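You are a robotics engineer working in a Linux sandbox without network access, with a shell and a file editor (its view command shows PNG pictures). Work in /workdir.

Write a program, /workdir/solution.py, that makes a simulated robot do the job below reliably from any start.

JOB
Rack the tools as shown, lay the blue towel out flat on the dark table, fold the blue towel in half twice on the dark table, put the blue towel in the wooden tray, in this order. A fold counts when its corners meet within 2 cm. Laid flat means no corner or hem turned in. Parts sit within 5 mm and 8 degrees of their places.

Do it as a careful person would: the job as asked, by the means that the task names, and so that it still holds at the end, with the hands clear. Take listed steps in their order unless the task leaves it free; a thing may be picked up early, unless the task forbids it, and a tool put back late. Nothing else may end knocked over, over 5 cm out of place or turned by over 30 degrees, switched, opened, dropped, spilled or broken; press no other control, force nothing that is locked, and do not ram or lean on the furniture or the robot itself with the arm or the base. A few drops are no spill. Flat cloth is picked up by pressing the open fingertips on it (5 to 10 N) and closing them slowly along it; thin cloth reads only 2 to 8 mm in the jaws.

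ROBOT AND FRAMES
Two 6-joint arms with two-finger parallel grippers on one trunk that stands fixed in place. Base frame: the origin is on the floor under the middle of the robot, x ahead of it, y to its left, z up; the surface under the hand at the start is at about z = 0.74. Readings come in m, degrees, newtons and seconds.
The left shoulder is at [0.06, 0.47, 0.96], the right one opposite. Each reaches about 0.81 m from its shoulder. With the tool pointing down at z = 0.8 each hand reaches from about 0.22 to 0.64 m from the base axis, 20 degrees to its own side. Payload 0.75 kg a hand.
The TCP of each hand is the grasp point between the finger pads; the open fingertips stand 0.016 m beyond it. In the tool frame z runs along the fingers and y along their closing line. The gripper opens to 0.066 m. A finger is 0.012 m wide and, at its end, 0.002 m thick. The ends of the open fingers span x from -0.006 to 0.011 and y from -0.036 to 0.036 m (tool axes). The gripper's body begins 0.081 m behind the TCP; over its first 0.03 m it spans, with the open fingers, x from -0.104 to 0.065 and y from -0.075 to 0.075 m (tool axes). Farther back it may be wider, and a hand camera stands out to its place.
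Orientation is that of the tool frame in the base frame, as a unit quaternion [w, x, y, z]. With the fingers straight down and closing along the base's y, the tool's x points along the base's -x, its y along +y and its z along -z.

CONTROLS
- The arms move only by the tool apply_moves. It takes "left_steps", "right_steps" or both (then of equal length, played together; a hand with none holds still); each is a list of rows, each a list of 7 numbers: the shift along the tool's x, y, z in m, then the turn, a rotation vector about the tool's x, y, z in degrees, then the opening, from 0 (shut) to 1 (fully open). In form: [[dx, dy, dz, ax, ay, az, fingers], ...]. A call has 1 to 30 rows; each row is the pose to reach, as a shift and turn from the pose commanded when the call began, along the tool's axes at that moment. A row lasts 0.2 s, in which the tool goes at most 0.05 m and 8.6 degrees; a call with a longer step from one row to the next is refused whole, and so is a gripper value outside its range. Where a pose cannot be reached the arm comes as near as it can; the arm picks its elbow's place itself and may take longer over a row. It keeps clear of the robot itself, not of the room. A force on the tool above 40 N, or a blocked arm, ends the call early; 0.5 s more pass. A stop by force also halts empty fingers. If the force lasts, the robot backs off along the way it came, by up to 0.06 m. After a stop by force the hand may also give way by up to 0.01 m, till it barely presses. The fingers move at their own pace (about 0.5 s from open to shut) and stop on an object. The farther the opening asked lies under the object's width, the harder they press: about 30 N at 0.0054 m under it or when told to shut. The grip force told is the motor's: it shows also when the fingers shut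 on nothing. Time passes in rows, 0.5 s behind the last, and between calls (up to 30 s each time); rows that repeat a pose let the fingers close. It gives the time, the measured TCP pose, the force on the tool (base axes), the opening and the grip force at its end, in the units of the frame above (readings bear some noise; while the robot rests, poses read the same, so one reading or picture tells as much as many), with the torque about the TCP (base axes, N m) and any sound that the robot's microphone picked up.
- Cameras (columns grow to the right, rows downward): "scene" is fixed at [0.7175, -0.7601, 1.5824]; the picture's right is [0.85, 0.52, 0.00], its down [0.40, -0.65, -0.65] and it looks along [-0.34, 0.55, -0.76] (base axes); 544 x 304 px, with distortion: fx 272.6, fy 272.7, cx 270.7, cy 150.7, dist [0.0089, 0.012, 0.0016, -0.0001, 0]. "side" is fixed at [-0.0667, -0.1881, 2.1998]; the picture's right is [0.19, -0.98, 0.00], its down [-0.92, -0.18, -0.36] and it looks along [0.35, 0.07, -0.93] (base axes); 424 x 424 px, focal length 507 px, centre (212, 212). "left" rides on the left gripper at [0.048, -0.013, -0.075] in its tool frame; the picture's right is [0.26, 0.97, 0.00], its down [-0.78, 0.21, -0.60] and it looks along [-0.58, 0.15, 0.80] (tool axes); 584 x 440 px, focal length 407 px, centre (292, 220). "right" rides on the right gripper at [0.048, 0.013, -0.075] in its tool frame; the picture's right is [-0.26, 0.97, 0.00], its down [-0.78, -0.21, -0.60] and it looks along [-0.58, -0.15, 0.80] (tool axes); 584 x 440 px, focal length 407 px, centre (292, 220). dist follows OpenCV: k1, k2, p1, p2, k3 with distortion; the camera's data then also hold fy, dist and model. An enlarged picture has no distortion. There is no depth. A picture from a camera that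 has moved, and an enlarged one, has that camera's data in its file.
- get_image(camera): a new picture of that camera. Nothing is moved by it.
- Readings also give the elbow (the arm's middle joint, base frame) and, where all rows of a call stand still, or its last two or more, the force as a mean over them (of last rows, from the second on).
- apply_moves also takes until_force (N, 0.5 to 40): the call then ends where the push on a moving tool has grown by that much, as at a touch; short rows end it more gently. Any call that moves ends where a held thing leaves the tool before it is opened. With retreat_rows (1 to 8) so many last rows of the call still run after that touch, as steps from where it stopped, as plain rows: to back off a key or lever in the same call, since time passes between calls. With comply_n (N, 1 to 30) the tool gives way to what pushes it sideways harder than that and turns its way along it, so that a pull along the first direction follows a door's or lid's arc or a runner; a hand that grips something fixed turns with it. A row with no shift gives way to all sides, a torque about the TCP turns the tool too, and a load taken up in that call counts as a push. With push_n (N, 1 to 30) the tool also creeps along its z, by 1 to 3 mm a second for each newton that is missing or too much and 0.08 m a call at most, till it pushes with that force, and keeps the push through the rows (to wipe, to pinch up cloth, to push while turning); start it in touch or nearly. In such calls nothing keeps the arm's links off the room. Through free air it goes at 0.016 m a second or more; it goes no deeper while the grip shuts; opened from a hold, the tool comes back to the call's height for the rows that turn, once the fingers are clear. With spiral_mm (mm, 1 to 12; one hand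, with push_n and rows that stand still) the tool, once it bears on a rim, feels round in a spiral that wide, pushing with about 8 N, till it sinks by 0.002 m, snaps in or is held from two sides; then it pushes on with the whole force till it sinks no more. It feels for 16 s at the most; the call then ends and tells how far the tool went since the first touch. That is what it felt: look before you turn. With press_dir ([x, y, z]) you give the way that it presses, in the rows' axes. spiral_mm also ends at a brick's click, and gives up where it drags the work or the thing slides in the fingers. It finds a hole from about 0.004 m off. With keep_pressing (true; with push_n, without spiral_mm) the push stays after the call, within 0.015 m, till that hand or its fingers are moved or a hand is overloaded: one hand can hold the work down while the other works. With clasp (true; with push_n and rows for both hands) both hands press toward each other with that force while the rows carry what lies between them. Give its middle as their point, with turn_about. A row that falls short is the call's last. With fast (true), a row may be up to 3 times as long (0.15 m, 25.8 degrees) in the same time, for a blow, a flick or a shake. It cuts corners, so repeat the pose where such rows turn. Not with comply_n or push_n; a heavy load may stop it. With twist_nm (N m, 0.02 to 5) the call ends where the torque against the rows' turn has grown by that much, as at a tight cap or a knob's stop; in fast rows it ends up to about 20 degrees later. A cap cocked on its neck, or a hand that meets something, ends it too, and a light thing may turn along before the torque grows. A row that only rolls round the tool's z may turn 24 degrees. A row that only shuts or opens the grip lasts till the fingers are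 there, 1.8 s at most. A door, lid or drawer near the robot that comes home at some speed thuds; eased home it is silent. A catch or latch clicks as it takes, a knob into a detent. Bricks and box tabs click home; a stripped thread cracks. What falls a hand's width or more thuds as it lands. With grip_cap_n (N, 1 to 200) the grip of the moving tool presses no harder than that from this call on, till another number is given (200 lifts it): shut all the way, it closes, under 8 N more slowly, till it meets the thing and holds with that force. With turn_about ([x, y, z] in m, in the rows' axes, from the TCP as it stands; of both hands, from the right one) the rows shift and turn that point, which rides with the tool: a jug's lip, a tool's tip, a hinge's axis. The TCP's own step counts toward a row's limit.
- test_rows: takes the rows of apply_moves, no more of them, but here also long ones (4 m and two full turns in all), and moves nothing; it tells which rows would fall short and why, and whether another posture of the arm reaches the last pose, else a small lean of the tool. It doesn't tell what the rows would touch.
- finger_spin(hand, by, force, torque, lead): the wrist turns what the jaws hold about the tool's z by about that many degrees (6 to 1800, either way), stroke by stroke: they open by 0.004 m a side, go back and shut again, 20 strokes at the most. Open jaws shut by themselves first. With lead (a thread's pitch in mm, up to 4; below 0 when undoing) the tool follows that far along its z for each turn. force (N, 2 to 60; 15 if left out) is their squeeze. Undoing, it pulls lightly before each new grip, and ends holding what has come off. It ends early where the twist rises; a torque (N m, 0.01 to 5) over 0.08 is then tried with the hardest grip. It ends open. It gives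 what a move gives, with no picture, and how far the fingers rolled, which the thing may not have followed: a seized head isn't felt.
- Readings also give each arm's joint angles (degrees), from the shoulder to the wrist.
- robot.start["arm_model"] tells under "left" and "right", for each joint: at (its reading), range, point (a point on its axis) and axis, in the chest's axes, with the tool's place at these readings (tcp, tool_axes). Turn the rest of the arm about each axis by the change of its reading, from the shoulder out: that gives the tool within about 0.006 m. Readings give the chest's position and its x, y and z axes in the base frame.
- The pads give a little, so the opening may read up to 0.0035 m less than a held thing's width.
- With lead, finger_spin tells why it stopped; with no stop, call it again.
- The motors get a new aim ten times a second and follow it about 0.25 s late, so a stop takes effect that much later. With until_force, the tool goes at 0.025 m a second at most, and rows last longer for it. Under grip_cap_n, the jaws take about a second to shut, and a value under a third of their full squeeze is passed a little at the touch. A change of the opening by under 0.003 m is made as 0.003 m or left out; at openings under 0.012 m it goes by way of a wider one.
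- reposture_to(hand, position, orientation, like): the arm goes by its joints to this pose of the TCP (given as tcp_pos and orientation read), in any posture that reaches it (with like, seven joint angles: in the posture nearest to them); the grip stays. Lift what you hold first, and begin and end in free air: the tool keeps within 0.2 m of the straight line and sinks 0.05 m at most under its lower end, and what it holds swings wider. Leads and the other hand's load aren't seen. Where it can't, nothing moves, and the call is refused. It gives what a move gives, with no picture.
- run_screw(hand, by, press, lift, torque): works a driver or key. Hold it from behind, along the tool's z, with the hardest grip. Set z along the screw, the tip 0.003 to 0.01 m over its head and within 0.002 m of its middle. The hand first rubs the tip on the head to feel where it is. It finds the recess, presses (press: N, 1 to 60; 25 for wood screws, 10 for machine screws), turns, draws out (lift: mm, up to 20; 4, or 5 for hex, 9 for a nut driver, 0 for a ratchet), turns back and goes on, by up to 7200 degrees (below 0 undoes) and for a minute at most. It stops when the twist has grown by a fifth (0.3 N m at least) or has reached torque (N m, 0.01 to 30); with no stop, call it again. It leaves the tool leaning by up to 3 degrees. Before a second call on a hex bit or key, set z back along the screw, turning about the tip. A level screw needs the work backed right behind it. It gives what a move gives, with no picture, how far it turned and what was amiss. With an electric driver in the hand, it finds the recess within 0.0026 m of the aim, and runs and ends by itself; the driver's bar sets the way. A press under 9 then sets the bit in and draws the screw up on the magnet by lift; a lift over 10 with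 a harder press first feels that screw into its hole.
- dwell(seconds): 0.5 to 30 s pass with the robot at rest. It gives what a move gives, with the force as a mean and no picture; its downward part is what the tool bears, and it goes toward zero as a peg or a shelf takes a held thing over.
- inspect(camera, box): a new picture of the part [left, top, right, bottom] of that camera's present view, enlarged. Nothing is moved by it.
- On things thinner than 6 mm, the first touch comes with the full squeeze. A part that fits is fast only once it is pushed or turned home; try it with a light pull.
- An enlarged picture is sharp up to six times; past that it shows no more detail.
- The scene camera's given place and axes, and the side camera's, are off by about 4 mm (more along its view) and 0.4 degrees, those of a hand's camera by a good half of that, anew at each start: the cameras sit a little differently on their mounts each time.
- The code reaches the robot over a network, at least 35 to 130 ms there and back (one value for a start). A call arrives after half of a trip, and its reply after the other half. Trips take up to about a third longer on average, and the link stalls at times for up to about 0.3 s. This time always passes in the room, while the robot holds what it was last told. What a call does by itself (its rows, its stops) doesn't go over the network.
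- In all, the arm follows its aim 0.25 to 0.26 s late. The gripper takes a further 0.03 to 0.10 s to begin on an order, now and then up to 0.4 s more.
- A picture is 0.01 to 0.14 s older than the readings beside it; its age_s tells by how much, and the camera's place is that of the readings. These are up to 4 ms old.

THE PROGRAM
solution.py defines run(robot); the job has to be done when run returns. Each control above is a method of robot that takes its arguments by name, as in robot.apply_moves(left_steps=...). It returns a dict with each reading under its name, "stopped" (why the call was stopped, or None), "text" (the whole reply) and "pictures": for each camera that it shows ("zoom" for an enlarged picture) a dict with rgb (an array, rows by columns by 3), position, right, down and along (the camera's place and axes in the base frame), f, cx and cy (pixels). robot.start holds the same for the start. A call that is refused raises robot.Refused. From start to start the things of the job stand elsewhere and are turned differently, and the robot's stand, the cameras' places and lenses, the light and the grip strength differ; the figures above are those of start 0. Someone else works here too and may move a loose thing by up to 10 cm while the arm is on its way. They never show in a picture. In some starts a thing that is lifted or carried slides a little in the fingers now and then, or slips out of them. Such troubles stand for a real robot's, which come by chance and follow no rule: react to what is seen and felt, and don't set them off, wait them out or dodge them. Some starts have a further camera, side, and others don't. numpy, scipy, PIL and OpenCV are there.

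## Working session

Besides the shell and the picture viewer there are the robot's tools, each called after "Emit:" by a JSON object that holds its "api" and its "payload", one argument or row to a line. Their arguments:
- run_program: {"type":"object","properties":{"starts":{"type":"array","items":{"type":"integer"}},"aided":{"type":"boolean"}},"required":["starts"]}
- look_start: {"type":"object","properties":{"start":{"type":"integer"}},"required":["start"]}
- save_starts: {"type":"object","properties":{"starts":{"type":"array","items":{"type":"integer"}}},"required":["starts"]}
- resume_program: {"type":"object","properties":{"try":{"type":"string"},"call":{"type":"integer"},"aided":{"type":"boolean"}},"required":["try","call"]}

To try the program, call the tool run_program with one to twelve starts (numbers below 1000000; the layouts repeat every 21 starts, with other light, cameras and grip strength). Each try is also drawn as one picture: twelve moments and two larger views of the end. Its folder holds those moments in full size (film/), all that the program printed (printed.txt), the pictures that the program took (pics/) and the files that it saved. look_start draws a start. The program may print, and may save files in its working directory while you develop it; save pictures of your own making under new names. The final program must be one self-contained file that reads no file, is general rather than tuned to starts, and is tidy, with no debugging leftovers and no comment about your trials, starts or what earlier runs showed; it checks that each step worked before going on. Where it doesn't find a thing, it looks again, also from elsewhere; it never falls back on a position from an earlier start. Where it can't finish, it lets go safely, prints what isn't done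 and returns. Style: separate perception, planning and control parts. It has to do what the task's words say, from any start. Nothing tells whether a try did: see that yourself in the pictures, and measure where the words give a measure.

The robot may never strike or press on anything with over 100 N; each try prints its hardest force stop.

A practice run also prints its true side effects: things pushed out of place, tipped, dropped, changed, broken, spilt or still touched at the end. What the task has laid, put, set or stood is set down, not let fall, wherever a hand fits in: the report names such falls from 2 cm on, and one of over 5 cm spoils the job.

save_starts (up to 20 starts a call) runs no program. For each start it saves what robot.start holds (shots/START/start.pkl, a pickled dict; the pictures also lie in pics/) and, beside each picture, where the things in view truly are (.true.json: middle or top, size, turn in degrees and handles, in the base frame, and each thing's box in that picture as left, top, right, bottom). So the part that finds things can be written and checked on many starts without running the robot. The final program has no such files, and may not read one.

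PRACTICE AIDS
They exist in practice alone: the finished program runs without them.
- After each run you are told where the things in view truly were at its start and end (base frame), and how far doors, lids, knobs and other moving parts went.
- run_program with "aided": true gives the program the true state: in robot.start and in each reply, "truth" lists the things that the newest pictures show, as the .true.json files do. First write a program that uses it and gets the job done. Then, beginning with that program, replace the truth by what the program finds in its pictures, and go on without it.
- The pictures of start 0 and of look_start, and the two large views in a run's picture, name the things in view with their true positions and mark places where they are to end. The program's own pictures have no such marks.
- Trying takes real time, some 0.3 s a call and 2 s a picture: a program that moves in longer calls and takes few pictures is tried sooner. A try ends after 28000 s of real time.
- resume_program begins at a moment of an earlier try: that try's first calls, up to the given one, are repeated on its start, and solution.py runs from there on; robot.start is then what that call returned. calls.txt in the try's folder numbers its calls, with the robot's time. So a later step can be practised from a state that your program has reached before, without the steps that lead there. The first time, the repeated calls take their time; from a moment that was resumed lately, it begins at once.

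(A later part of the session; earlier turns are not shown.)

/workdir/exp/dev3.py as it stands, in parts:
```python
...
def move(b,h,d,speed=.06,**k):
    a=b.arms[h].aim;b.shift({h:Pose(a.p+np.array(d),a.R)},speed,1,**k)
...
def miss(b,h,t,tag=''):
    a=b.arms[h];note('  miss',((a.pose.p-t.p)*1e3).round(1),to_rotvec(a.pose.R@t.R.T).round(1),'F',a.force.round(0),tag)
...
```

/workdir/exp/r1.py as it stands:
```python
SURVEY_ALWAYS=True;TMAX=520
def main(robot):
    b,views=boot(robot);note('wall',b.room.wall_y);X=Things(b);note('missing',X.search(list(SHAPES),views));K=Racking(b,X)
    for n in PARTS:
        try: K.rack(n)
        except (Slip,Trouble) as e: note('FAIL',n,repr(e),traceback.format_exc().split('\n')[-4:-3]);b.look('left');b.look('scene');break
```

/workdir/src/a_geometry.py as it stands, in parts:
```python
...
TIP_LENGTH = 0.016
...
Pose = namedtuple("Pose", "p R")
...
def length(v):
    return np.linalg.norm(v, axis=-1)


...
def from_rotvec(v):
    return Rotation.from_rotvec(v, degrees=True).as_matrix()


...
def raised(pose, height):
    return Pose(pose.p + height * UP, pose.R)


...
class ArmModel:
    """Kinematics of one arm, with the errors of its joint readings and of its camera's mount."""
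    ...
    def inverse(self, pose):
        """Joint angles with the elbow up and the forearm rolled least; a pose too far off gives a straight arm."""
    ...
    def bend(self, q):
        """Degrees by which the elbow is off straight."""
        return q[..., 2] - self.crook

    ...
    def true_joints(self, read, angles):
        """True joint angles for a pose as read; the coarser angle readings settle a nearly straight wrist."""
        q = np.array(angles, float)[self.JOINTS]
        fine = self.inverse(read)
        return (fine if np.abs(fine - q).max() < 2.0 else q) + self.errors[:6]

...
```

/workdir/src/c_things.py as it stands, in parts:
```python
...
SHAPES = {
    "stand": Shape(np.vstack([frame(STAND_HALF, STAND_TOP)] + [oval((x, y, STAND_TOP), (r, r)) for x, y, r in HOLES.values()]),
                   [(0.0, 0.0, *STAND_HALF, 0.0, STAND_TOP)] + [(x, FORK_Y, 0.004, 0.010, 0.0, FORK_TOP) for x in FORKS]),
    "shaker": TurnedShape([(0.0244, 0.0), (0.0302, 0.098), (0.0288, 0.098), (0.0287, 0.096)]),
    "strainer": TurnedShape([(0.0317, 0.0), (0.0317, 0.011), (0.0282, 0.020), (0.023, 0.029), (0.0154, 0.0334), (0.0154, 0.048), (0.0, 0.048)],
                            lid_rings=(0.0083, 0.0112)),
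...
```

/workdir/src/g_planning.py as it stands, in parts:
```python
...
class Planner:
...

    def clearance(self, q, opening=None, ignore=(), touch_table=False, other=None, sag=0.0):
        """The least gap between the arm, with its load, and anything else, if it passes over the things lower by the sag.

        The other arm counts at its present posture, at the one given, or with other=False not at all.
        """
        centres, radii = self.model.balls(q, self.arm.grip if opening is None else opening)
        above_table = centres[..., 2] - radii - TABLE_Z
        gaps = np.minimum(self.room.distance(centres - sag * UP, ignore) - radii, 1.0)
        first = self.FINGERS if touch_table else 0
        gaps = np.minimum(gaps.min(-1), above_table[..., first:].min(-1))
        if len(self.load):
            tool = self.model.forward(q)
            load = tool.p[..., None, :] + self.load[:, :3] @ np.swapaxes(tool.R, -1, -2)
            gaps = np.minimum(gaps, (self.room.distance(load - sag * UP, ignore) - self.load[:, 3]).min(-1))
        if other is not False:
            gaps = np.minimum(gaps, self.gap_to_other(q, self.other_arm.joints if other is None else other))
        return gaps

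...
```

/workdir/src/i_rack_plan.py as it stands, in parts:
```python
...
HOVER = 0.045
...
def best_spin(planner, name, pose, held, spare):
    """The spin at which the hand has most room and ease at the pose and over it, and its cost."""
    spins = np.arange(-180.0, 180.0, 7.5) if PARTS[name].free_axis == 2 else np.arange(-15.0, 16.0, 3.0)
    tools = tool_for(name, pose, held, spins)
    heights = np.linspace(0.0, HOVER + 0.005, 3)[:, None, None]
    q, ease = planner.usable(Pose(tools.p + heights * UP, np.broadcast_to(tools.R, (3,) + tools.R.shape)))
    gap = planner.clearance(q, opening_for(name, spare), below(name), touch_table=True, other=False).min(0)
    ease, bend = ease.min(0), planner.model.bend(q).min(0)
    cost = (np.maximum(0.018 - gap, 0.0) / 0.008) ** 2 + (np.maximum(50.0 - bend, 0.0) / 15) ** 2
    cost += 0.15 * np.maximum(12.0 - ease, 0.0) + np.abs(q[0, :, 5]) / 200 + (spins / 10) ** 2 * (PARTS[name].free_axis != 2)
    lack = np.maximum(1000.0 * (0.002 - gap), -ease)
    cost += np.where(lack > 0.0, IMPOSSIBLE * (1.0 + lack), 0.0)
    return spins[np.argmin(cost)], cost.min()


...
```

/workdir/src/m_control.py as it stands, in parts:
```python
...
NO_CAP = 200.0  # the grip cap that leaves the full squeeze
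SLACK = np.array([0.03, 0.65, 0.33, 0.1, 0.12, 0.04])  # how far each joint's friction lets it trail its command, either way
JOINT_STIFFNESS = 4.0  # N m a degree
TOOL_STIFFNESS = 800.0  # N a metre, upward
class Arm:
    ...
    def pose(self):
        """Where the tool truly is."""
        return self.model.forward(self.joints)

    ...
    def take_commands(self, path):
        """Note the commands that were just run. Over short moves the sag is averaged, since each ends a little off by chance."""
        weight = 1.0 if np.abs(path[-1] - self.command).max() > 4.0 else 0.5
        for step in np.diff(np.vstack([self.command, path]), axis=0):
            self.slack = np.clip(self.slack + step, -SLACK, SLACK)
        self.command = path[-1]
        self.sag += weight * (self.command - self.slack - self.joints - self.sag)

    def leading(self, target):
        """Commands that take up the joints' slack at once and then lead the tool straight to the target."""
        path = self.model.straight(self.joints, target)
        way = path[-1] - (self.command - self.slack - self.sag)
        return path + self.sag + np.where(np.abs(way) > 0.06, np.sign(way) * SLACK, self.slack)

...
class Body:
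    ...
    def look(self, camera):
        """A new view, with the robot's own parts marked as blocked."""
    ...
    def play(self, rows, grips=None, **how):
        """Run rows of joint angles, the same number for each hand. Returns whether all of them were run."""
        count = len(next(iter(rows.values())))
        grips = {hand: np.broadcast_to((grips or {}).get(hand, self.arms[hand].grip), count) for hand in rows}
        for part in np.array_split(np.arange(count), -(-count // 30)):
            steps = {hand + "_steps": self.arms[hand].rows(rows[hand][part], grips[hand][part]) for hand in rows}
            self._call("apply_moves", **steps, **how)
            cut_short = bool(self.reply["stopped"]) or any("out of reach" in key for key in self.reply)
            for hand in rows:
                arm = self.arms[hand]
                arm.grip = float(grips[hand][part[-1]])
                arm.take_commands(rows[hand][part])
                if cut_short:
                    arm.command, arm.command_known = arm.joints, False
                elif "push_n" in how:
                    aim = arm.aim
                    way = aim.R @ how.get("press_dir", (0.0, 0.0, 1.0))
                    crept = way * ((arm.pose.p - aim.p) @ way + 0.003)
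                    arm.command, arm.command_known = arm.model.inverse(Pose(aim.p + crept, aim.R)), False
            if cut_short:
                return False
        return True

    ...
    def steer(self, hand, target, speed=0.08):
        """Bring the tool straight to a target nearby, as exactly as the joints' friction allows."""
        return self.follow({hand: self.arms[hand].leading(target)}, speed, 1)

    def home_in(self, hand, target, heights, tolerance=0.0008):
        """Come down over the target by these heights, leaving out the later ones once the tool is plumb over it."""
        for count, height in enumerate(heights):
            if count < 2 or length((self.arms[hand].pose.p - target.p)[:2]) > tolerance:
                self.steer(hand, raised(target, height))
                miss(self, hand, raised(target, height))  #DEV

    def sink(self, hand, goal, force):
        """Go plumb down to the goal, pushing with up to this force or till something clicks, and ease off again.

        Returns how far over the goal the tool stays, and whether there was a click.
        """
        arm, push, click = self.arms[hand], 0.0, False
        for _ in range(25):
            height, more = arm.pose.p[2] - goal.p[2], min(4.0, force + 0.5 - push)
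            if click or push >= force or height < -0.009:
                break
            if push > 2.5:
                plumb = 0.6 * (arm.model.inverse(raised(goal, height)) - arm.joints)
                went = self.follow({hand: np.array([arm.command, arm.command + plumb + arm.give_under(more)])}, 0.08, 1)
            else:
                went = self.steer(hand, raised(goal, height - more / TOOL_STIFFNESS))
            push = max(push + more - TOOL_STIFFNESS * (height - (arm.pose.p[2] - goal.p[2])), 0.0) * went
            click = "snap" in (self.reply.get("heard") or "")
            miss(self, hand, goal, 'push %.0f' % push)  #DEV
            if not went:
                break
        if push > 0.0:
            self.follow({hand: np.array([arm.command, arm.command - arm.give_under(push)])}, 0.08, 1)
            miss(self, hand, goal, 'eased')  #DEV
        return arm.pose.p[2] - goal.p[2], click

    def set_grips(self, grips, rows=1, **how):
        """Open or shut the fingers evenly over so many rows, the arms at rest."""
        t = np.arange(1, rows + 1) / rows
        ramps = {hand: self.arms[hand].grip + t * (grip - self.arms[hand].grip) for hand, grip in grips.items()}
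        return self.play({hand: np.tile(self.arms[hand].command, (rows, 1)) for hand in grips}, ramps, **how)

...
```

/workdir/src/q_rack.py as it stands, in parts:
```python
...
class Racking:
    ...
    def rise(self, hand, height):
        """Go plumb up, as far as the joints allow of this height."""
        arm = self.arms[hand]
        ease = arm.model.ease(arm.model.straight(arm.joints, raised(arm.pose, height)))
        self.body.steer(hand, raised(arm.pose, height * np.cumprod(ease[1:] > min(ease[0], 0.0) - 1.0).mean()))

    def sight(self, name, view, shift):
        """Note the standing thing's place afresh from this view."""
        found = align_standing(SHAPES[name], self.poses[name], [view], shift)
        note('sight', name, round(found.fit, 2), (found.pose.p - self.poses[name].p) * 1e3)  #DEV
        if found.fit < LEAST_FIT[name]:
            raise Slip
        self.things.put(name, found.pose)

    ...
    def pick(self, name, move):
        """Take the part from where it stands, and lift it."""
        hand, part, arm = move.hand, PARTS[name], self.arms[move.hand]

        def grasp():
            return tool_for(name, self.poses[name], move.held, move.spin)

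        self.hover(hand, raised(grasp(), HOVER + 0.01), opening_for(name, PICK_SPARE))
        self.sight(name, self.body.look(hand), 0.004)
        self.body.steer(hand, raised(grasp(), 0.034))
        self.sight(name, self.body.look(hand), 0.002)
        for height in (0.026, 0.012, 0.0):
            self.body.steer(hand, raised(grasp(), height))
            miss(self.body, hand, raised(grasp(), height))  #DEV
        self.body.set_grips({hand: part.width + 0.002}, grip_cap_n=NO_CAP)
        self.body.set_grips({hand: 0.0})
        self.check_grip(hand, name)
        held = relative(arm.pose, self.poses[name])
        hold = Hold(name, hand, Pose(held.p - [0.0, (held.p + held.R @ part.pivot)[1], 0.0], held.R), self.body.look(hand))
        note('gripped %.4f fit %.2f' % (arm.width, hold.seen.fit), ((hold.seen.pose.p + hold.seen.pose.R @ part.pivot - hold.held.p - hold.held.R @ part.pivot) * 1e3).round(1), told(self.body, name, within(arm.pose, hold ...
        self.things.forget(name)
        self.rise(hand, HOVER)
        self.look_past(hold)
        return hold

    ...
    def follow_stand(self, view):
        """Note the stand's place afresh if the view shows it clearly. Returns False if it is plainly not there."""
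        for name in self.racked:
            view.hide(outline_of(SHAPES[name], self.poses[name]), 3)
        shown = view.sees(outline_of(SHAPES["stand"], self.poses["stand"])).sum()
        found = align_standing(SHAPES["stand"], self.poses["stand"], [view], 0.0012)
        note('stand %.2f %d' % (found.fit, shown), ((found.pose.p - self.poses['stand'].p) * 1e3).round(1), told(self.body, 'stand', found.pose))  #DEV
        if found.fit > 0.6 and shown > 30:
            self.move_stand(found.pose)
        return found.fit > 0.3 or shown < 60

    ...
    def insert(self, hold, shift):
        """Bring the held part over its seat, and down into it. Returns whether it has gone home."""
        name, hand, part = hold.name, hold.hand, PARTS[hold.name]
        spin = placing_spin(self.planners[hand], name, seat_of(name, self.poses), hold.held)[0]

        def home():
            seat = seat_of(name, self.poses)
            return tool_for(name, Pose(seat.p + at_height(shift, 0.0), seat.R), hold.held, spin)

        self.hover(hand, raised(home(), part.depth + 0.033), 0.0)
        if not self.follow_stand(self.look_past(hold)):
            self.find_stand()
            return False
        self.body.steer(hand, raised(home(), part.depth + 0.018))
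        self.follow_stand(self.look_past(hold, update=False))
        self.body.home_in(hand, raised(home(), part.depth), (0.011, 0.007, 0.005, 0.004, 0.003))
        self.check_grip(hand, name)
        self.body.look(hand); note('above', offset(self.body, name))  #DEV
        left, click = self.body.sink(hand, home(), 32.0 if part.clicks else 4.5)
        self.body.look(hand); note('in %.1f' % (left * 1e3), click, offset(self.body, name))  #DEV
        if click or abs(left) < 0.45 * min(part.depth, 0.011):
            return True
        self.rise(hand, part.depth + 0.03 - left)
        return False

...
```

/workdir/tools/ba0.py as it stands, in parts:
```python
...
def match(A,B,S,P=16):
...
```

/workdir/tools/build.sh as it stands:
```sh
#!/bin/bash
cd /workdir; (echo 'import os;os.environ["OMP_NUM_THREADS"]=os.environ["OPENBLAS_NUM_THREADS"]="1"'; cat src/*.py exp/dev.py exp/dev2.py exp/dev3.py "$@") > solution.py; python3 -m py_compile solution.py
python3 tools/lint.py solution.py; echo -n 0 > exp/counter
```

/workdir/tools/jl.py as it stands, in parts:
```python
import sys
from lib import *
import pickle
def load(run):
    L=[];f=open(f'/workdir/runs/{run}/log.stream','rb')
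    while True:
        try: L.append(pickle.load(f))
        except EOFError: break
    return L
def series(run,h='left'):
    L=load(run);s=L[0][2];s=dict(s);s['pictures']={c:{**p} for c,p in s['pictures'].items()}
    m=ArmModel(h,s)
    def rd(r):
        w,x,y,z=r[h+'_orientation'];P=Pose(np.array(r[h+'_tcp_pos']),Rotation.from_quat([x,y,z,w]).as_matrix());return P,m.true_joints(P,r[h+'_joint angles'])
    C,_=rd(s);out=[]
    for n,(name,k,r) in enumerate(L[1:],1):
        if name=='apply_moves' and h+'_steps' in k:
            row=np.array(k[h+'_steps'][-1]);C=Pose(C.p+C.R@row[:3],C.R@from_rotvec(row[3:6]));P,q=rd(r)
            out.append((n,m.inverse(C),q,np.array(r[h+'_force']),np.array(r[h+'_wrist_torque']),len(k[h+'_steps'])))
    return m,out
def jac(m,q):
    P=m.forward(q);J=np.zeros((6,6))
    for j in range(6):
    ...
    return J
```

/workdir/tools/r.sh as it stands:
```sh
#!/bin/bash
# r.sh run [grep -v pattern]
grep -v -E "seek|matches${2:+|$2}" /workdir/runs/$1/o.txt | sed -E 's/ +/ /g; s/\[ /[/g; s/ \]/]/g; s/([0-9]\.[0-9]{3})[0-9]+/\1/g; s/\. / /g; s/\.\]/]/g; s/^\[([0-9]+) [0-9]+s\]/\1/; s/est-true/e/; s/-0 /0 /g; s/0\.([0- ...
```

```bash
cd /workdir/tools; cat > /tmp/t6.py <<'E'
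import sys,re,glob;sys.path.insert(0,'/workdir/tools')
from jl import *
np.set_printoptions(precision=2,suppress=True,linewidth=200)
def data(run,h='left'):
    L=load(run);m=ArmModel(h,L[0][2])
    def rd(r):
        w,x,y,z=r[h+'_orientation'];P=Pose(np.array(r[h+'_tcp_pos']),Rotation.from_quat([x,y,z,w]).as_matrix());return P,m.true_joints(P,r[h+'_joint angles'])
    C,_=rd(L[0][2]);out=[]
    ev={int(x[1]) for l in open(f'/workdir/runs/{run}/o.txt') for x in [re.match(r'\[(\d+) \d+s\]   miss(?!.*(push|eased))',l)] if x}
    for n,(name,k,r) in enumerate(L[1:],1):
        if r.get('stopped') or any('out of reach' in a for a in r): break
        if name=='apply_moves' and h+'_steps' in k:
            rows=np.array(k[h+'_steps']);P=Pose(C.p+rows[:,:3]@C.R.T,C.R@from_rotvec(rows[:,3:6]));C=Pose(P.p[-1],P.R[-1]);q=rd(r)[1]
            out.append((n,m.inverse(P),q,n in ev and m.bend(q)>25 and abs(r[h+'_force'][2])<8,jac(m,q)))
    return out
D={r:data(r) for r in [p.split('/')[-1] for p in sorted(glob.glob('/workdir/runs/03[78]_start*'))]}
pickle.dump(D,open('/tmp/D.pkl','wb'))
E
python3 /tmp/t6.py; cat > /tmp/t7.py <<'E'
import pickle,numpy as np
np.set_printoptions(precision=2,suppress=True,linewidth=200)
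D=pickle.load(open('/tmp/D.pkl','rb'))
def err(S,B,g):
    s=np.zeros(np.shape(B));sag=s.copy();c=S[0][1][0];E=[];J=[]
    for n,path,q,ev,jac in S:
        for d in np.diff(np.vstack([c,path]),axis=0): s=np.clip(s+d,-B,B)
        w=1 if np.abs(path[-1]-c).max()>4 else g;c=path[-1];inn=c-s-q-sag;sag=sag+w*inn
        if ev: E.append(inn);J.append(jac)
    return np.array(E),np.array(J)
Bs=np.linspace(0,1.4,29)[:,None]*np.ones(6)
best={}
for r,S in D.items():
    E,J=err(S,Bs,.7)
    if len(E)>10: c=(E**2).mean(0);best[r]=Bs[c.argmin(0),0];print(r,len(E),best[r],np.sqrt(c.min(0)))
for name,B in (('cur',[.03,.65,.33,.1,.12,.04]),('b',[.03,.65,.55,.1,.12,.04]),('c',[.08,.75,.55,.2,.2,.1]),('0',[0,.7,.5,0,0,0]),('fit',None)):
  for g in (.35,.5,.7,1):
    X=np.concatenate([np.einsum('nij,nj->ni',J[:,:3],np.radians(E))*1e3 for r in best for E,J in [err(D[r],np.array(B) if B else best[r],g)]])
    l=np.linalg.norm(X[:,:2],axis=1);print(name,g,X.std(0),np.percentile(l,[50,90,99]))
E
python3 /tmp/t7.py
```

```text
037_start15 33 [0.15 0.9  0.35 0.15 0.15 0.15] [0.11 0.13 0.26 0.13 0.28 0.24]
037_start18 28 [0.1  0.9  0.45 0.15 0.15 0.2 ] [0.08 0.15 0.24 0.23 0.26 0.26]
037_start2 14 [0.15 1.   0.65 0.2  0.25 1.2 ] [0.07 0.22 0.37 0.2  0.24 0.17]
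037_start20 42 [0.05 1.05 0.55 0.2  0.4  0.1 ] [0.09 0.16 0.32 0.23 0.31 0.34]
037_start4 35 [0.2  0.8  0.35 0.15 0.15 0.1 ] [0.07 0.13 0.23 0.13 0.24 0.19]
037_start9 35 [0.1  0.9  0.2  0.1  0.05 0.05] [0.08 0.17 0.35 0.21 0.31 0.29]
038_start13 16 [0.1  1.35 0.3  0.1  0.   0.15] [0.05 0.08 0.22 0.12 0.26 0.16]
038_start18 39 [0.2  0.9  0.6  0.05 0.4  0.25] [0.09 0.17 0.24 0.13 0.27 0.16]
038_start2 37 [0.1  0.9  0.55 0.05 0.15 0.05] [0.06 0.12 0.23 0.19 0.24 0.22]
038_start3 66 [0.1  0.85 0.3  0.15 0.   0.1 ] [0.06 0.15 0.22 0.13 0.24 0.18]
038_start4 39 [0.1  0.9  0.55 0.05 0.3  0.05] [0.05 0.13 0.21 0.16 0.23 0.17]
038_start9 15 [0.9  0.65 0.2  0.2  0.2  0.15] [0.11 0.15 0.27 0.22 0.39 0.23]
cur 0.35 [0.82 1.03 1.76] [1.07 2.18 2.86]
cur 0.5 [0.78 0.93 1.64] [0.97 1.99 2.85]
cur 0.7 [0.76 0.85 1.55] [0.85 1.82 2.74]
cur 1 [0.78 0.79 1.52] [0.81 1.76 2.69]
b 0.35 [0.99 1.09 2.04] [1.24 2.32 3.25]
b 0.5 [0.93 0.98 1.9 ] [1.07 2.16 3.23]
b 0.7 [0.9  0.89 1.81] [0.92 2.03 3.22]
b 1 [0.93 0.83 1.81] [0.87 1.95 3.35]
c 0.35 [0.87 0.95 1.62] [1.06 2.01 2.72]
c 0.5 [0.82 0.84 1.54] [0.96 1.91 2.59]
c 0.7 [0.8  0.78 1.5 ] [0.84 1.79 2.59]
c 1 [0.84 0.77 1.56] [0.81 1.89 3.02]
0 0.35 [1.03 1.25 1.74] [1.35 2.65 3.48]
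0 0.5 [0.97 1.13 1.64] [1.14 2.4  3.5 ]
0 0.7 [0.94 1.04 1.58] [1.01 2.25 3.4 ]
0 1 [0.99 0.98 1.62] [0.97 2.23 3.55]
fit 0.35 [0.77 0.84 1.21] [0.91 1.7  2.73]
fit 0.5 [0.7  0.73 1.16] [0.8  1.53 2.38]
fit 0.7 [0.67 0.66 1.14] [0.71 1.49 2.17]
fit 1 [0.7  0.65 1.2 ] [0.71 1.55 2.33]
```

```bash
cd /workdir; cat >> /tmp/t7.py <<'E'
print('---')
from scipy.optimize import minimize
def cost(x):
    X=np.concatenate([np.einsum('nij,nj->ni',J[:,:3],np.radians(E))*1e3 for r in best for E,J in [err(D[r],np.abs(x[:6]),x[6])]])
    return (X**2@[1,1,.3]).mean()
r=minimize(cost,[.1,.9,.4,.12,.2,.1,.8],method='Nelder-Mead',options=dict(maxfev=250));print(r.x,r.fun,cost(np.array([.03,.65,.33,.1,.12,.04,.5])))
E
python3 /tmp/t7.py | tail -1
python3 - <<'E'
p='src/m_control.py';s=open(p).read()
s=s.replace("[0.03, 0.65, 0.33, 0.1, 0.12, 0.04]","[0.11, 0.88, 0.38, 0.12, 0.2, 0.1]").replace("> 4.0 else 0.5","> 4.0 else 0.8")
s=s.replace("        return path + self.sag + np.where(np.abs(way) > 0.06, np.sign(way) * SLACK, self.slack)","        return np.vstack([self.command, path + self.sag + np.where(np.abs(way) > 0.06, np.sign(way) * SLACK, self.slack)])")
s=s.replace("arm.command, arm.command_known = arm.joints, False","arm.command, arm.command_known, arm.sag = arm.joints, False, np.zeros(6)")
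a=s.index("    def home_in");b=s.index("    def sink")
s=s[:a]+'''    def home_in(self, hand, target, tolerance):
        """Come down to just over the target, and try for a while to get plumb over it within the tolerance."""
        for count, height in enumerate((0.009, 0.0045, 0.004, 0.0035, 0.003, 0.003)):
            if count < 2 or length((self.arms[hand].pose.p - target.p)[:2]) > tolerance:
                self.steer(hand, raised(target, height))
                miss(self, hand, raised(target, height))  #DEV

'''+s[b:]
s=s.replace('''    def sink(self, hand, goal, force):
        """Go plumb down to the goal, pushing with up to this force or till something clicks, and ease off again.
''','''    def sink(self, hand, goal, force, beyond=0.0):
        """Go plumb down to the goal or so far beyond, pushing with up to this force or till something clicks; then ease off.
''').replace("height < -0.009:","height < 0.0015 - beyond:").replace("raised(goal, height - more / TOOL_STIFFNESS))","raised(goal, max(height - more / TOOL_STIFFNESS, -beyond)))")
s=s.replace("        if push > 0.0:\n","        if push > 2.5:\n")
s=s.replace('''            push = max(push + more - TOOL_STIFFNESS * (height - (arm.pose.p[2] - goal.p[2])), 0.0) * went
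''','''            push = max(push + more - TOOL_STIFFNESS * (height - (arm.pose.p[2] - goal.p[2])), 0.0) * went
''')
open(p,'w').write(s)
p='src/g_planning.py';s=open(p).read()
s=s.replace("other=None, sag=0.0):","other=None, sag=0.0, loaded=True):").replace("        if len(self.load):","        if loaded and len(self.load):")
open(p,'w').write(s)
p='src/i_rack_plan.py';s=open(p).read()
s=s.replace("touch_table=True, other=False).min(0)","touch_table=True, other=False, loaded=False).min(0)")
open(p,'w').write(s)
E
sed -n '/def sink/,/return arm.pose/p' src/m_control.py
```

```text
[0.13 0.85 0.36 0.09 0.14 0.11 0.74] 1.3188916199878111 2.3856673344984443
    def sink(self, hand, goal, force, beyond=0.0):
        """Go plumb down to the goal or so far beyond, pushing with up to this force or till something clicks; then ease off.

        Returns how far over the goal the tool stays, and whether there was a click.
        """
        arm, push, click = self.arms[hand], 0.0, False
        for _ in range(25):
            height, more = arm.pose.p[2] - goal.p[2], min(4.0, force + 0.5 - push)
            if click or push >= force or height < 0.0015 - beyond:
                break
            if push > 2.5:
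                plumb = 0.6 * (arm.model.inverse(raised(goal, height)) - arm.joints)
                went = self.follow({hand: np.array([arm.command, arm.command + plumb + arm.give_under(more)])}, 0.08, 1)
            else:
                went = self.steer(hand, raised(goal, max(height - more / TOOL_STIFFNESS, -beyond)))
            push = max(push + more - TOOL_STIFFNESS * (height - (arm.pose.p[2] - goal.p[2])), 0.0) * went
            click = "snap" in (self.reply.get("heard") or "")
            miss(self, hand, goal, 'push %.0f' % push)  #DEV
            if not went:
                break
        if push > 2.5:
            self.follow({hand: np.array([arm.command, arm.command - arm.give_under(push)])}, 0.08, 1)
            miss(self, hand, goal, 'eased')  #DEV
        return arm.pose.p[2] - goal.p[2], click
```

```bash
cd /workdir; python3 - <<'E'
p='src/m_control.py';s=open(p).read()
s=s.replace("[0.11, 0.88, 0.38, 0.12, 0.2, 0.1]","[0.12, 0.85, 0.37, 0.1, 0.15, 0.1]").replace("> 4.0 else 0.8","> 4.0 else 0.75")
s=s.replace('''                went = self.steer(hand, raised(goal, max(height - more / TOOL_STIFFNESS, -beyond)))
''','''                push, more = push / 2, min(more, TOOL_STIFFNESS * (height + beyond))
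                went = self.steer(hand, raised(goal, height - more / TOOL_STIFFNESS))
''')
open(p,'w').write(s)
p='src/q_rack.py';s=open(p).read()
a=s.index("        self.body.steer(hand, raised(grasp(), 0.034))");b=s.index("        self.body.set_grips({hand: part.width + 0.002}")
s=s[:a]+'''        entry = TIP_LENGTH - (move.held.p + move.held.R @ part.pivot)[2] + SHAPES[name].height - part.pivot[2] + 0.002
        self.body.steer(hand, raised(grasp(), entry + 0.016))
        self.sight(name, self.body.look(hand), 0.002)
        self.body.home_in(hand, raised(grasp(), entry), (arm.width - part.width) / 4)
        if self.body.sink(hand, grasp(), 4.5)[0] > 0.004:
            self.rise(hand, HOVER)
            raise Slip
'''+s[b:]
s=s.replace("self.body.home_in(hand, raised(home(), part.depth), (0.011, 0.007, 0.005, 0.004, 0.003))","self.body.home_in(hand, raised(home(), part.depth), 0.0008)")
s=s.replace("32.0 if part.clicks else 4.5)","32.0 if part.clicks else 4.5, 0.01)").replace("shown > 30","shown > 15")
open(p,'w').write(s)
E
tools/build.sh exp/r1.py
```

```text
(no output)
```

Emit:
{"api": "run_program", "payload": {
  "starts": [2,7,11,13,9,15,12,3],
  "aided": true
}}

```text
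start 2: the program ran to its end; ended at 271 s after 244 calls; force stops 0; side effects: none; picture: runs/039_start2/film.png
truly, at the start (base frame, m): tool stand middle [0.589, 0.249, 0.766], turned -113.0 degrees; small shaker middle [0.44, 0.304, 0.789], turned 135.0 degrees; copper jigger middle [0.466, 0.459, 0.776], turned -173.0 degrees; walnut muddler middle [0.35, 0.191, 0.816], turned -20.0 degrees; short bar spoon middle [0.299, 0.247, 0.757], turned -93.0 degrees; strainer top middle [0.508, 0.047, 0.764], turned 6.0 degrees; shaker cap middle [0.437, 0.157, 0.751], turned 110.0 degrees; blue towel middle [0.65, -0.391, 0.762], its own corners [[0.666, -0.456, 0.746], [0.742, -0.375, 0.741], [0.663, -0.345, 0.794], [0.563, -0.472, 0.741]], 20% lying open; dark table top [0.63, -0.1, 0.74], turned -90.0 degrees; wooden tray top [0.381, -0.457, 0.746], turned -86.0 degrees; spoon rest middle [0.299, 0.252, 0.748], turned -93.0 degrees; wooden tray middle [0.381, -0.457, 0.755], turned -86.0 degrees
truly, at the end (base frame, m): tool stand middle [0.589, 0.249, 0.766], turned -113.0 degrees; small shaker middle [0.625, 0.3, 0.797], turned 139.0 degrees; copper jigger middle [0.596, 0.232, 0.784], turned -150.0 degrees; walnut muddler middle [0.572, 0.179, 0.824], turned -6.0 degrees; short bar spoon middle [0.556, 0.26, 0.785], turned -113.0 degrees; strainer top middle [0.625, 0.3, 0.862], turned 31.0 degrees; shaker cap middle [0.625, 0.3, 0.884], turned -148.0 degrees; blue towel middle [0.65, -0.391, 0.762], its own corners [[0.666, -0.456, 0.746], [0.742, -0.375, 0.741], [0.663, -0.345, 0.794], [0.563, -0.472, 0.741]], 20% lying open; dark table top [0.63, -0.1, 0.74], turned -90.0 degrees; wooden tray top [0.381, -0.457, 0.746],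 turned -86.0 degrees; spoon rest middle [0.299, 0.252, 0.748], turned -93.0 degrees; wooden tray middle [0.381, -0.457, 0.755], turned -86.0 degrees; leaflet middle [0.844, 0.204, 0.873], turned -90.0 degrees
wall 411 cpu 31

start 7: the program ran to its end; ended at 205 s after 144 calls; force stops 0; side effects: none; picture: runs/039_start7/film.png
truly, at the start (base frame, m): tool stand middle [0.589, 0.232, 0.766], turned 106.0 degrees; small shaker middle [0.436, 0.151, 0.789], turned -167.0 degrees; copper jigger middle [0.566, 0.514, 0.776], turned 152.0 degrees; walnut muddler middle [0.513, 0.417, 0.816], turned 57.0 degrees; short bar spoon middle [0.293, 0.318, 0.757], turned -91.0 degrees; strainer top middle [0.452, 0.247, 0.764], turned -67.0 degrees; shaker cap middle [0.357, 0.331, 0.751], turned 112.0 degrees; blue towel middle [0.653, -0.302, 0.76], its own corners [[0.707, -0.349, 0.742], [0.746, -0.25, 0.752], [0.662, -0.241, 0.781], [0.595, -0.405, 0.741]], 19% lying open; dark table top [0.63, 0.0, 0.74], turned -90.0 degrees; wooden tray top [0.38, -0.399, 0.746], turned -94.0 degrees; wooden tray middle [0.38, -0.399, 0.755], turned -94.0 degrees
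truly, at the end (base frame, m): tool stand middle [0.589, 0.232, 0.766], turned 107.0 degrees; small shaker middle [0.442, 0.072, 0.768], turned -132.0 degrees; copper jigger middle [0.566, 0.514, 0.776], turned 152.0 degrees; walnut muddler middle [0.513, 0.417, 0.816], turned 57.0 degrees; short bar spoon middle [0.293, 0.318, 0.757], turned -91.0 degrees; strainer top middle [0.398, 0.119, 0.774], turned 42.0 degrees; shaker cap middle [0.357, 0.331, 0.751], turned 112.0 degrees; blue towel middle [0.653, -0.302, 0.76], its own corners [[0.707, -0.349, 0.742], [0.746, -0.25, 0.752], [0.662, -0.241, 0.781], [0.595, -0.405, 0.741]], 19% lying open; dark table top [0.63, 0.0, 0.74], turned -90.0 degrees; wooden tray top [0.38, -0.399, 0.746], turned -94.0 degrees; wooden tray middle [0.38, -0.399, 0.755], turned -94.0 degrees; spoon rest middle [0.293, 0.323, 0.748], turned -91.0 degrees; leaflet middle [0.857, 0.196, 0.873], turned -96.0 degrees
wall 353 cpu 55

start 11: the program ran to its end; ended at 332 s after 327 calls; force stops 1, the hardest at 40 N; side effects: ts dome is still touched; ts dome does not stay where it was left; picture: runs/039_start11/film.png
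truly, at the start (base frame, m): tool stand middle [0.63, 0.256, 0.766], turned -86.0 degrees; small shaker middle [0.442, 0.313, 0.789], turned -179.0 degrees; copper jigger middle [0.428, 0.407, 0.776], turned 2.0 degrees; walnut muddler middle [0.371, 0.3, 0.816], turned -21.0 degrees; short bar spoon middle [0.306, 0.135, 0.757], turned -79.0 degrees; strainer top middle [0.561, 0.088, 0.764], turned -101.0 degrees; shaker cap middle [0.399, -0.039, 0.751], turned -79.0 degrees; blue towel middle [0.638, -0.424, 0.759], its own corners [[0.643, -0.479, 0.746], [0.736, -0.419, 0.742], [0.699, -0.394, 0.811], [0.582, -0.48, 0.741]], 21% lying open; dark table top [0.63, -0.1, 0.74], turned -90.0 degrees; wooden tray top [0.382, -0.433, 0.746], turned -91.0 degrees; spoon rest middle [0.305, 0.14, 0.748], turned -79.0 degrees; wooden tray middle [0.382, -0.433, 0.755], turned -91.0 degrees
truly, at the end (base frame, m): tool stand middle [0.63, 0.256, 0.766], turned -86.0 degrees; small shaker middle [0.64, 0.317, 0.797], turned -73.0 degrees; copper jigger middle [0.428, 0.407, 0.776], turned 2.0 degrees; walnut muddler middle [0.371, 0.3, 0.816], turned -21.0 degrees; short bar spoon middle [0.306, 0.135, 0.757], turned -79.0 degrees; strainer top middle [0.657, 0.311, 0.901], turned -77.0 degrees; shaker cap middle [0.399, -0.039, 0.751], turned -79.0 degrees; blue towel middle [0.638, -0.424, 0.759], its own corners [[0.643, -0.479, 0.746], [0.736, -0.419, 0.742], [0.699, -0.394, 0.811], [0.582, -0.48, 0.741]], 21% lying open; dark table top [0.63, -0.1, 0.74], turned -90.0 degrees; wooden tray top [0.382, -0.433, 0.746], turned -91.0 degrees; leaflet middle [0.831, 0.234, 0.873], turned -82.0 degrees; wooden tray middle [0.382, -0.433, 0.755], turned -91.0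 degrees; spoon rest middle [0.305, 0.14, 0.748], turned -79.0 degrees
wall 593 cpu 30

start 13: the program ran to its end; ended at 327 s after 330 calls; force stops 0; side effects: ts jigger is still touched; picture: runs/039_start13/film.png
truly, at the start (base frame, m): tool stand middle [0.585, 0.113, 0.766], turned -58.0 degrees; small shaker middle [0.444, 0.364, 0.789], turned -38.0 degrees; copper jigger middle [0.41, 0.472, 0.776], turned 153.0 degrees; walnut muddler middle [0.423, 0.222, 0.816], turned 30.0 degrees; short bar spoon middle [0.327, 0.176, 0.757], turned -97.0 degrees; strainer top middle [0.427, 0.067, 0.764], turned 21.0 degrees; shaker cap middle [0.57, 0.382, 0.751], turned 55.0 degrees; blue towel middle [0.619, -0.484, 0.762], its own corners [[0.64, -0.542, 0.743], [0.71, -0.46, 0.758], [0.7, -0.489, 0.769], [0.534, -0.547, 0.741]], 18% lying open; dark table top [0.63, -0.1, 0.74], turned -90.0 degrees; wooden tray top [0.385, -0.442, 0.746], turned -93.0 degrees; spoon rest middle [0.328, 0.181, 0.748], turned -97.0 degrees; wooden tray middle [0.385, -0.442, 0.755], turned -93.0 degrees
truly, at the end (base frame, m): tool stand middle [0.585, 0.113, 0.766], turned -58.0 degrees; small shaker middle [0.564, 0.175, 0.797], turned -49.0 degrees; copper jigger middle [0.594, 0.097, 0.83], turned -172.0 degrees; walnut muddler middle [0.423, 0.222, 0.816], turned 30.0 degrees; short bar spoon middle [0.327, 0.176, 0.757], turned -97.0 degrees; strainer top middle [0.564, 0.175, 0.862], turned 40.0 degrees; shaker cap middle [0.564, 0.175, 0.884], turned 34.0 degrees; blue towel middle [0.619, -0.484, 0.762], its own corners [[0.64, -0.542, 0.743], [0.71, -0.46, 0.758], [0.7, -0.489, 0.769], [0.534, -0.547, 0.741]], 18% lying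 open; dark table top [0.63, -0.1, 0.74], turned -90.0 degrees; wooden tray top [0.385, -0.442, 0.746], turned -93.0 degrees; leaflet middle [0.798, 0.151, 0.873], turned -88.0 degrees; spoon rest middle [0.328, 0.181, 0.748], turned -97.0 degrees; wooden tray middle [0.385, -0.442, 0.755], turned -93.0 degrees
wall 583 cpu 33

start 9: the program ran to its end; ended at 344 s after 330 calls; force stops 9, the hardest at 44 N; side effects: ts dome is still touched; picture: runs/039_start9/film.png
truly, at the start (base frame, m): tool stand middle [0.594, 0.215, 0.766], turned -107.0 degrees; small shaker middle [0.544, 0.421, 0.789], turned 145.0 degrees; copper jigger middle [0.365, 0.193, 0.776], turned 9.0 degrees; walnut muddler middle [0.461, 0.314, 0.816], turned -104.0 degrees; short bar spoon middle [0.296, 0.205, 0.757], turned -82.0 degrees; strainer top middle [0.457, 0.226, 0.764], turned -102.0 degrees; shaker cap middle [0.336, -0.023, 0.751], turned 153.0 degrees; blue towel middle [0.634, -0.429, 0.76], its own corners [[0.648, -0.495, 0.742], [0.737, -0.445, 0.741], [0.675, -0.381, 0.802], [0.505, -0.492, 0.741]], 22% lying open; dark table top [0.63, -0.1, 0.74], turned -90.0 degrees; wooden tray top [0.381, -0.477, 0.746], turned -86.0 degrees; wooden tray middle [0.381, -0.477, 0.755], turned -86.0 degrees; spoon rest middle [0.295, 0.209, 0.748], turned -82.0 degrees
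truly, at the end (base frame, m): tool stand middle [0.594, 0.215, 0.766], turned -107.0 degrees; small shaker middle [0.624, 0.272, 0.797], turned 137.0 degrees; copper jigger middle [0.365, 0.193, 0.776], turned 9.0 degrees; walnut muddler middle [0.461, 0.314, 0.816], turned -104.0 degrees; short bar spoon middle [0.296, 0.205, 0.757], turned -82.0 degrees; strainer top middle [0.629, 0.269, 0.886], turned -130.0 degrees; shaker cap middle [0.336, -0.023, 0.751], turned 153.0 degrees; blue towel middle [0.634, -0.429, 0.76], its own corners [[0.648, -0.495, 0.742], [0.737, -0.445, 0.741], [0.675, -0.381, 0.802], [0.505, -0.492, 0.741]], 22% lying open; dark table top [0.63, -0.1, 0.74], turned -90.0 degrees; wooden tray top [0.381, -0.477, 0.746], turned -86.0 degrees; leaflet middle [0.843, 0.16, 0.873], turned -97.0 degrees; wooden tray middle [0.381, -0.477, 0.755], turned -86.0 degrees; spoon rest middle [0.295, 0.209, 0.748], turned -82.0 degrees
wall 573 cpu 28

start 15: the program ran to its end; ended at 266 s after 247 calls; force stops 0; side effects: none; picture: runs/039_start15/film.png
truly, at the start (base frame, m): tool stand middle [0.568, 0.32, 0.766], turned -88.0 degrees; small shaker middle [0.455, 0.571, 0.789], turned -44.0 degrees; copper jigger middle [0.354, 0.108, 0.776], turned 26.0 degrees; walnut muddler middle [0.433, 0.401, 0.816], turned 165.0 degrees; short bar spoon middle [0.298, 0.319, 0.757], turned -83.0 degrees; strainer top middle [0.431, 0.331, 0.764], turned -97.0 degrees; shaker cap middle [0.414, 0.212, 0.751], turned 77.0 degrees; blue towel middle [0.651, -0.332, 0.759], its own corners [[0.69, -0.393, 0.748], [0.754, -0.353, 0.741], [0.717, -0.361, 0.783], [0.508, -0.387, 0.741]], 27% lying open; dark table top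 [0.63, 0.0, 0.74], turned -90.0 degrees; wooden tray top [0.378, -0.327, 0.746], turned -87.0 degrees; wooden tray middle [0.378, -0.327, 0.755], turned -87.0 degrees; spoon rest middle [0.297, 0.324, 0.748], turned -83.0 degrees
truly, at the end (base frame, m): tool stand middle [0.568, 0.32, 0.766], turned -88.0 degrees; small shaker middle [0.579, 0.383, 0.797], turned -72.0 degrees; copper jigger middle [0.581, 0.309, 0.784], turned 138.0 degrees; walnut muddler middle [0.583, 0.25, 0.824], turned 151.0 degrees; short bar spoon middle [0.534, 0.316, 0.785], turned -88.0 degrees; strainer top middle [0.579, 0.383, 0.862], turned -155.0 degrees; shaker cap middle [0.579, 0.383, 0.884], turned 108.0 degrees; blue towel middle [0.651, -0.332, 0.759], its own corners [[0.69, -0.393, 0.748], [0.754, -0.353, 0.741], [0.717, -0.361, 0.783], [0.508, -0.387, 0.741]], 27% lying open; dark table top [0.63, 0.0, 0.74], turned -90.0 degrees; wooden tray top [0.378, -0.327, 0.746], turned -87.0 degrees; spoon rest middle [0.297, 0.324, 0.748], turned -83.0 degrees; leaflet middle [0.836, 0.308, 0.873], turned -84.0 degrees; wooden tray middle [0.378, -0.327, 0.755], turned -87.0 degrees
wall 436 cpu 32

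start 12: the program ran to its end; ended at 378 s after 373 calls; force stops 1, the hardest at 41 N; side effects: ts jigger is still touched; picture: runs/039_start12/film.png
truly, at the start (base frame, m): tool stand middle [0.633, 0.193, 0.766], turned -93.0 degrees; small shaker middle [0.433, 0.079, 0.789], turned 47.0 degrees; copper jigger middle [0.314, 0.399, 0.776], turned -27.0 degrees; walnut muddler middle [0.54, 0.244, 0.816], turned 4.0 degrees; short bar spoon middle [0.295, 0.178, 0.757], turned -88.0 degrees; strainer top middle [0.494, 0.377, 0.764], turned 56.0 degrees; shaker cap middle [0.402, 0.358, 0.751], turned 103.0 degrees; blue towel middle [0.678, -0.433, 0.761], its own corners [[0.685, -0.487, 0.742], [0.771, -0.445, 0.741], [0.767, -0.437, 0.77], [0.549, -0.498, 0.741]], 24% lying open; dark table top [0.63, -0.1, 0.74], turned -90.0 degrees; wooden tray top [0.378, -0.454, 0.746], turned -91.0 degrees; wooden tray middle [0.378, -0.454, 0.755], turned -91.0 degrees
truly, at the end (base frame, m): tool stand middle [0.634, 0.193, 0.766], turned -93.0 degrees; small shaker middle [0.649, 0.256, 0.797], turned 63.0 degrees; copper jigger middle [0.647, 0.182, 0.834], turned 53.0 degrees; walnut muddler middle [0.54, 0.244, 0.816], turned 4.0 degrees; short bar spoon middle [0.295, 0.178, 0.757], turned -88.0 degrees; strainer top middle [0.649, 0.256, 0.862], turned 86.0 degrees; shaker cap middle [0.649, 0.256, 0.884], turned 31.0 degrees; blue towel middle [0.678, -0.433, 0.761], its own corners [[0.685, -0.487, 0.742], [0.771, -0.445, 0.741], [0.767, -0.437, 0.77], [0.549, -0.498, 0.741]], 24% lying open; dark table top [0.63, -0.1, 0.74], turned -90.0 degrees; wooden tray top [0.378, -0.454, 0.746], turned -91.0 degrees;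 leaflet middle [0.838, 0.202, 0.873], turned -97.0 degrees; wooden tray middle [0.378, -0.454, 0.755], turned -91.0 degrees; spoon rest middle [0.295, 0.182, 0.748], turned -88.0 degrees
wall 664 cpu 34

start 3: the program ran to its end; ended at 262 s after 209 calls; force stops 0; side effects: none; picture: runs/039_start3/film.png
truly, at the start (base frame, m): tool stand middle [0.592, 0.385, 0.766], turned 63.0 degrees; small shaker middle [0.447, 0.499, 0.789], turned -90.0 degrees; copper jigger middle [0.331, 0.458, 0.776], turned 70.0 degrees; walnut muddler middle [0.49, 0.093, 0.816], turned -84.0 degrees; short bar spoon middle [0.294, 0.304, 0.757], turned -95.0 degrees; strainer top middle [0.418, 0.227, 0.764], turned -158.0 degrees; shaker cap middle [0.595, 0.125, 0.751], turned -136.0 degrees; blue towel middle [0.661, -0.282, 0.76], its own corners [[0.667, -0.359, 0.741], [0.762, -0.33, 0.741], [0.739, -0.266, 0.749], [0.557, -0.324, 0.741]], 20% lying open; dark table top [0.63, 0.0, 0.74], turned -90.0 degrees; wooden tray top [0.368, -0.265, 0.746], turned -91.0 degrees; wooden tray middle [0.368, -0.265, 0.755], turned -91.0 degrees
truly, at the end (base frame, m): tool stand middle [0.592, 0.385, 0.766], turned 63.0 degrees; small shaker middle [0.552, 0.336, 0.797], turned -111.0 degrees; copper jigger middle [0.587, 0.401, 0.784], turned -13.0 degrees; walnut muddler middle [0.49, 0.093, 0.816], turned -84.0 degrees; short bar spoon middle [0.294, 0.304, 0.757], turned -95.0 degrees; strainer top middle [0.552, 0.336, 0.862], turned -133.0 degrees; shaker cap middle [0.552, 0.336, 0.884], turned -88.0 degrees; blue towel middle [0.661, -0.282, 0.76], its own corners [[0.667, -0.359, 0.741], [0.762, -0.33, 0.741], [0.739, -0.266,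 0.749], [0.557, -0.324, 0.741]], 20% lying open; dark table top [0.63, 0.0, 0.74], turned -90.0 degrees; wooden tray top [0.368, -0.265, 0.746], turned -91.0 degrees; spoon rest middle [0.295, 0.309, 0.748], turned -95.0 degrees; wooden tray middle [0.368, -0.265, 0.755], turned -91.0 degrees; leaflet middle [0.829, 0.329, 0.873], turned -91.0 degrees
wall 425 cpu 47
```

```bash
cd /workdir; for s in 7 9 11; do echo == $s; W=140 tools/r.sh 039_start$s "miss|sight|stand .00" | grep -E "^[0-9]" | head -32 | tail -n +3; done
```

```text
== 7
42 gripped .056 fit 1.03 [-.7 0 .8] e [-2.3 -3.1 0] tilt .0/0
44 held 1.03 .91 .99
46 held 1.03 .90 .99
46 stand .75 12 [-.8 -.1 0] e [-2.8 -4.9 .5] tilt .0/0
48 stand .73 11 [-.9 0 0] e [-3 -4.8 .5] tilt .0/0
52 above [.7 -.7] foot .775 tilt 0
62 in -1.6 False [-.9 .8] foot .748 tilt 0
65 check .87 [-1.7 1.7 0] e [-3.1 -5.8 0] tilt .0/0 SEAT [-.9 .8] foot .748 tilt 0
65 == RACK strainer left -6.0 1.6 tilt 24
78 gripped .028 fit .61 [-3 0 1.3] e [-2.1 -1.1 -1] tilt .0/1
80 held .61 .58 .58
82 held .61 .52 .62
82 stand .00 0 [0 0 0] e [-2.1 -4.8 .5] tilt .0/0
84 stand .00 0 [0 0 0] e [-2.1 -4.8 .5] tilt .0/0
89 above [1 -3] foot .850 tilt 1/0
99 ! {'heard': 'snap'}
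101 in 33.9 True [-2 1] foot .873 tilt 2/2
104 check .00 [0 0 0] e [19.9 41.2 88] tilt .0/85 SEAT [11.1 201.2] foot .737 tilt 85
106 stand 1.26 55 [.1 -.2 0] e [-2 -5 .5] tilt .0/0
106 check .01 [4.4 7.2 0] e [185.2 45.2 88] tilt .0/85 SEAT [9.8 203.7] foot .734 tilt 85
108 stand 1.27 55 [0 -.3 0] e [-2 -5.3 .5] tilt .0/0
108 check -.03 [.3 -2 0] e [195.1 43.5 88] tilt .0/85 SEAT [9.8 203.7] foot .734 tilt 85
112 == RACK strainer left -45.0 1.2 tilt 24
114 SLIP ~~~~~~~~~~^^^^^^^^^^^^^^^^^^^^^^^^^^^^^^^^^^^ .048 {'name': 'strainer top', 'centre': [.398, .119, .774], 'size': [.065, .065, .048
142 FAIL strainer Trouble('the strainer is not found') [' File "solution.py", line 1935, in rack']
== 9
43 gripped .056 fit .57 [-.8 0 .2] e [-6.4 .5 0] tilt .0/0
45 held .57 .57 .59
47 held .57 .55 .56
47 stand 1.02 32 [.4 .9 0] e [-5.3 2.1 .5] tilt .0/0
49 stand .87 25 [.2 -.2 0] e [-5.1 1.8 .5] tilt .0/0
52 above [-2.2 -.3] foot .774 tilt 0
63 in -.8 False [-2.2 -.3] foot .748 tilt 0
66 check .82 [-2.1 -.3 0] e [-4.9 1.5 0] tilt .0/0 SEAT [-2.2 -.3] foot .748 tilt 0
66 == RACK strainer left 15.0 1.3 tilt 18
79 gripped .029 fit .38 [-2.8 0 2.5] e [-6.8 -.2 0] tilt .0/0
81 held .38 .40 .42
83 held .38 .33 .37
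83 stand .00 0 [0 0 0] e [-5.1 1.8 .5] tilt .0/0
85 stand .00 0 [0 0 0] e [-5.1 1.8 .5] tilt .0/0
88 above [3 1] foot .848 tilt 0/0
97 ! {'stopped': 'stopped in row 2 (left hand): the force on the tool passed its limit at 44 N (the readings are from after the stop); the c
98 in 8.8 False [3 2] foot .845 tilt 1/0
102 held .38 .29 .35
102 stand .00 2 [0 0 0] e [-5.1 1.8 .5] tilt .0/0
104 stand .00 1 [0 0 0] e [-5.1 1.8 .5] tilt .0/0
108 above [3 2] foot .846 tilt 1/0
117 ! {'stopped': 'stopped in row 2 (left hand): the force on the tool passed its limit at 40 N (the readings are from after the stop); the 
118 in 8.5 False [4 2] foot .844 tilt 2/0
122 held .38 .30 .40
122 stand .00 0 [0 0 0] e [-5.1 1.8 .5] tilt .0/0
124 stand .00 1 [0 0 0] e [-5.1 1.8 .5] tilt .0/0
131 above [5 3] foot .846 tilt 1/0
140 ! {'stopped': 'stopped in row 2 (left hand): the force on the tool passed its limit at 43 N (the readings are from after the stop); the 
141 in 9.0 False [5 3] foot .845 tilt 1/0
145 held .38 .30 .41
== 11
42 gripped .057 fit .92 [0 0 -.5] e [1.8 3.7 0] tilt .0/0
44 held .92 .87 .87
46 held .92 .46 .93 [.4 .1 -1.1] [0 -.9 -0] e [2.3 6 .7] tilt .8/1
46 stand 1.33 57 [.3 .4 0] e [3.3 5.5 .5] tilt .0/0
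48 stand 1.28 53 [-.2 .2 0] e [3.1 5.7 .5] tilt .0/0
55 above [-.4 -1.6] foot .774 tilt 0
65 in -.4 False [.6 -.7] foot .748 tilt 0
68 check .81 [.7 -1 0] e [2.6 5.8 -0] tilt .0/0 SEAT [.6 -1.7] foot .748 tilt 0
68 == RACK strainer left -37.5 1.2 tilt 24
81 gripped .028 fit .52 [-1.6 0 2.2] e [3.4 6 -0] tilt .0/0
83 held .52 .47 .57
85 held .52 .42 .52
85 stand .99 19 [.1 -.7 0] e [3.2 5 .5] tilt .0/0
87 stand 1.01 21 [-.1 .1 0] e [3.1 5 .5] tilt .0/0
91 above [2 -1] foot .847 tilt 1/0
102 in 8.6 False [3 -1] foot .846 tilt 0/0
105 held .52 .49 .53
105 stand 1.19 42 [.3 .4 0] e [3.4 5.4 .5] tilt .0/0
107 stand 1.03 22 [0 0 0] e [3.3 5.4 .5] tilt .0/0
110 above [4 -2] foot .850 tilt 1/0
120 ! {'stopped': 'stopped in row 2 (left hand): the force on the tool passed its limit at 40 N (the readings are from after the stop); the 
121 in 8.2 False [5 -2] foot .845 tilt 1/0
125 held .52 .47 .49
125 stand .97 22 [-.6 .5 0] e [2.7 5.9 .5] tilt .0/0
127 stand 1.02 21 [-.9 1.4 0] e [1.8 7.2 .5] tilt .0/0
130 above [3 2] foot .846 tilt 0/0
141 in 8.6 False [3 2] foot .846 tilt 0/1
144 held .52 .42 .47
144 stand .90 19 [-3.9 1.2 0] e [-2 8.5 .5] tilt .0/0
146 stand .34 17 [-.3 -.7 0] e [-2.3 7.8 .5] tilt .0/0
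```

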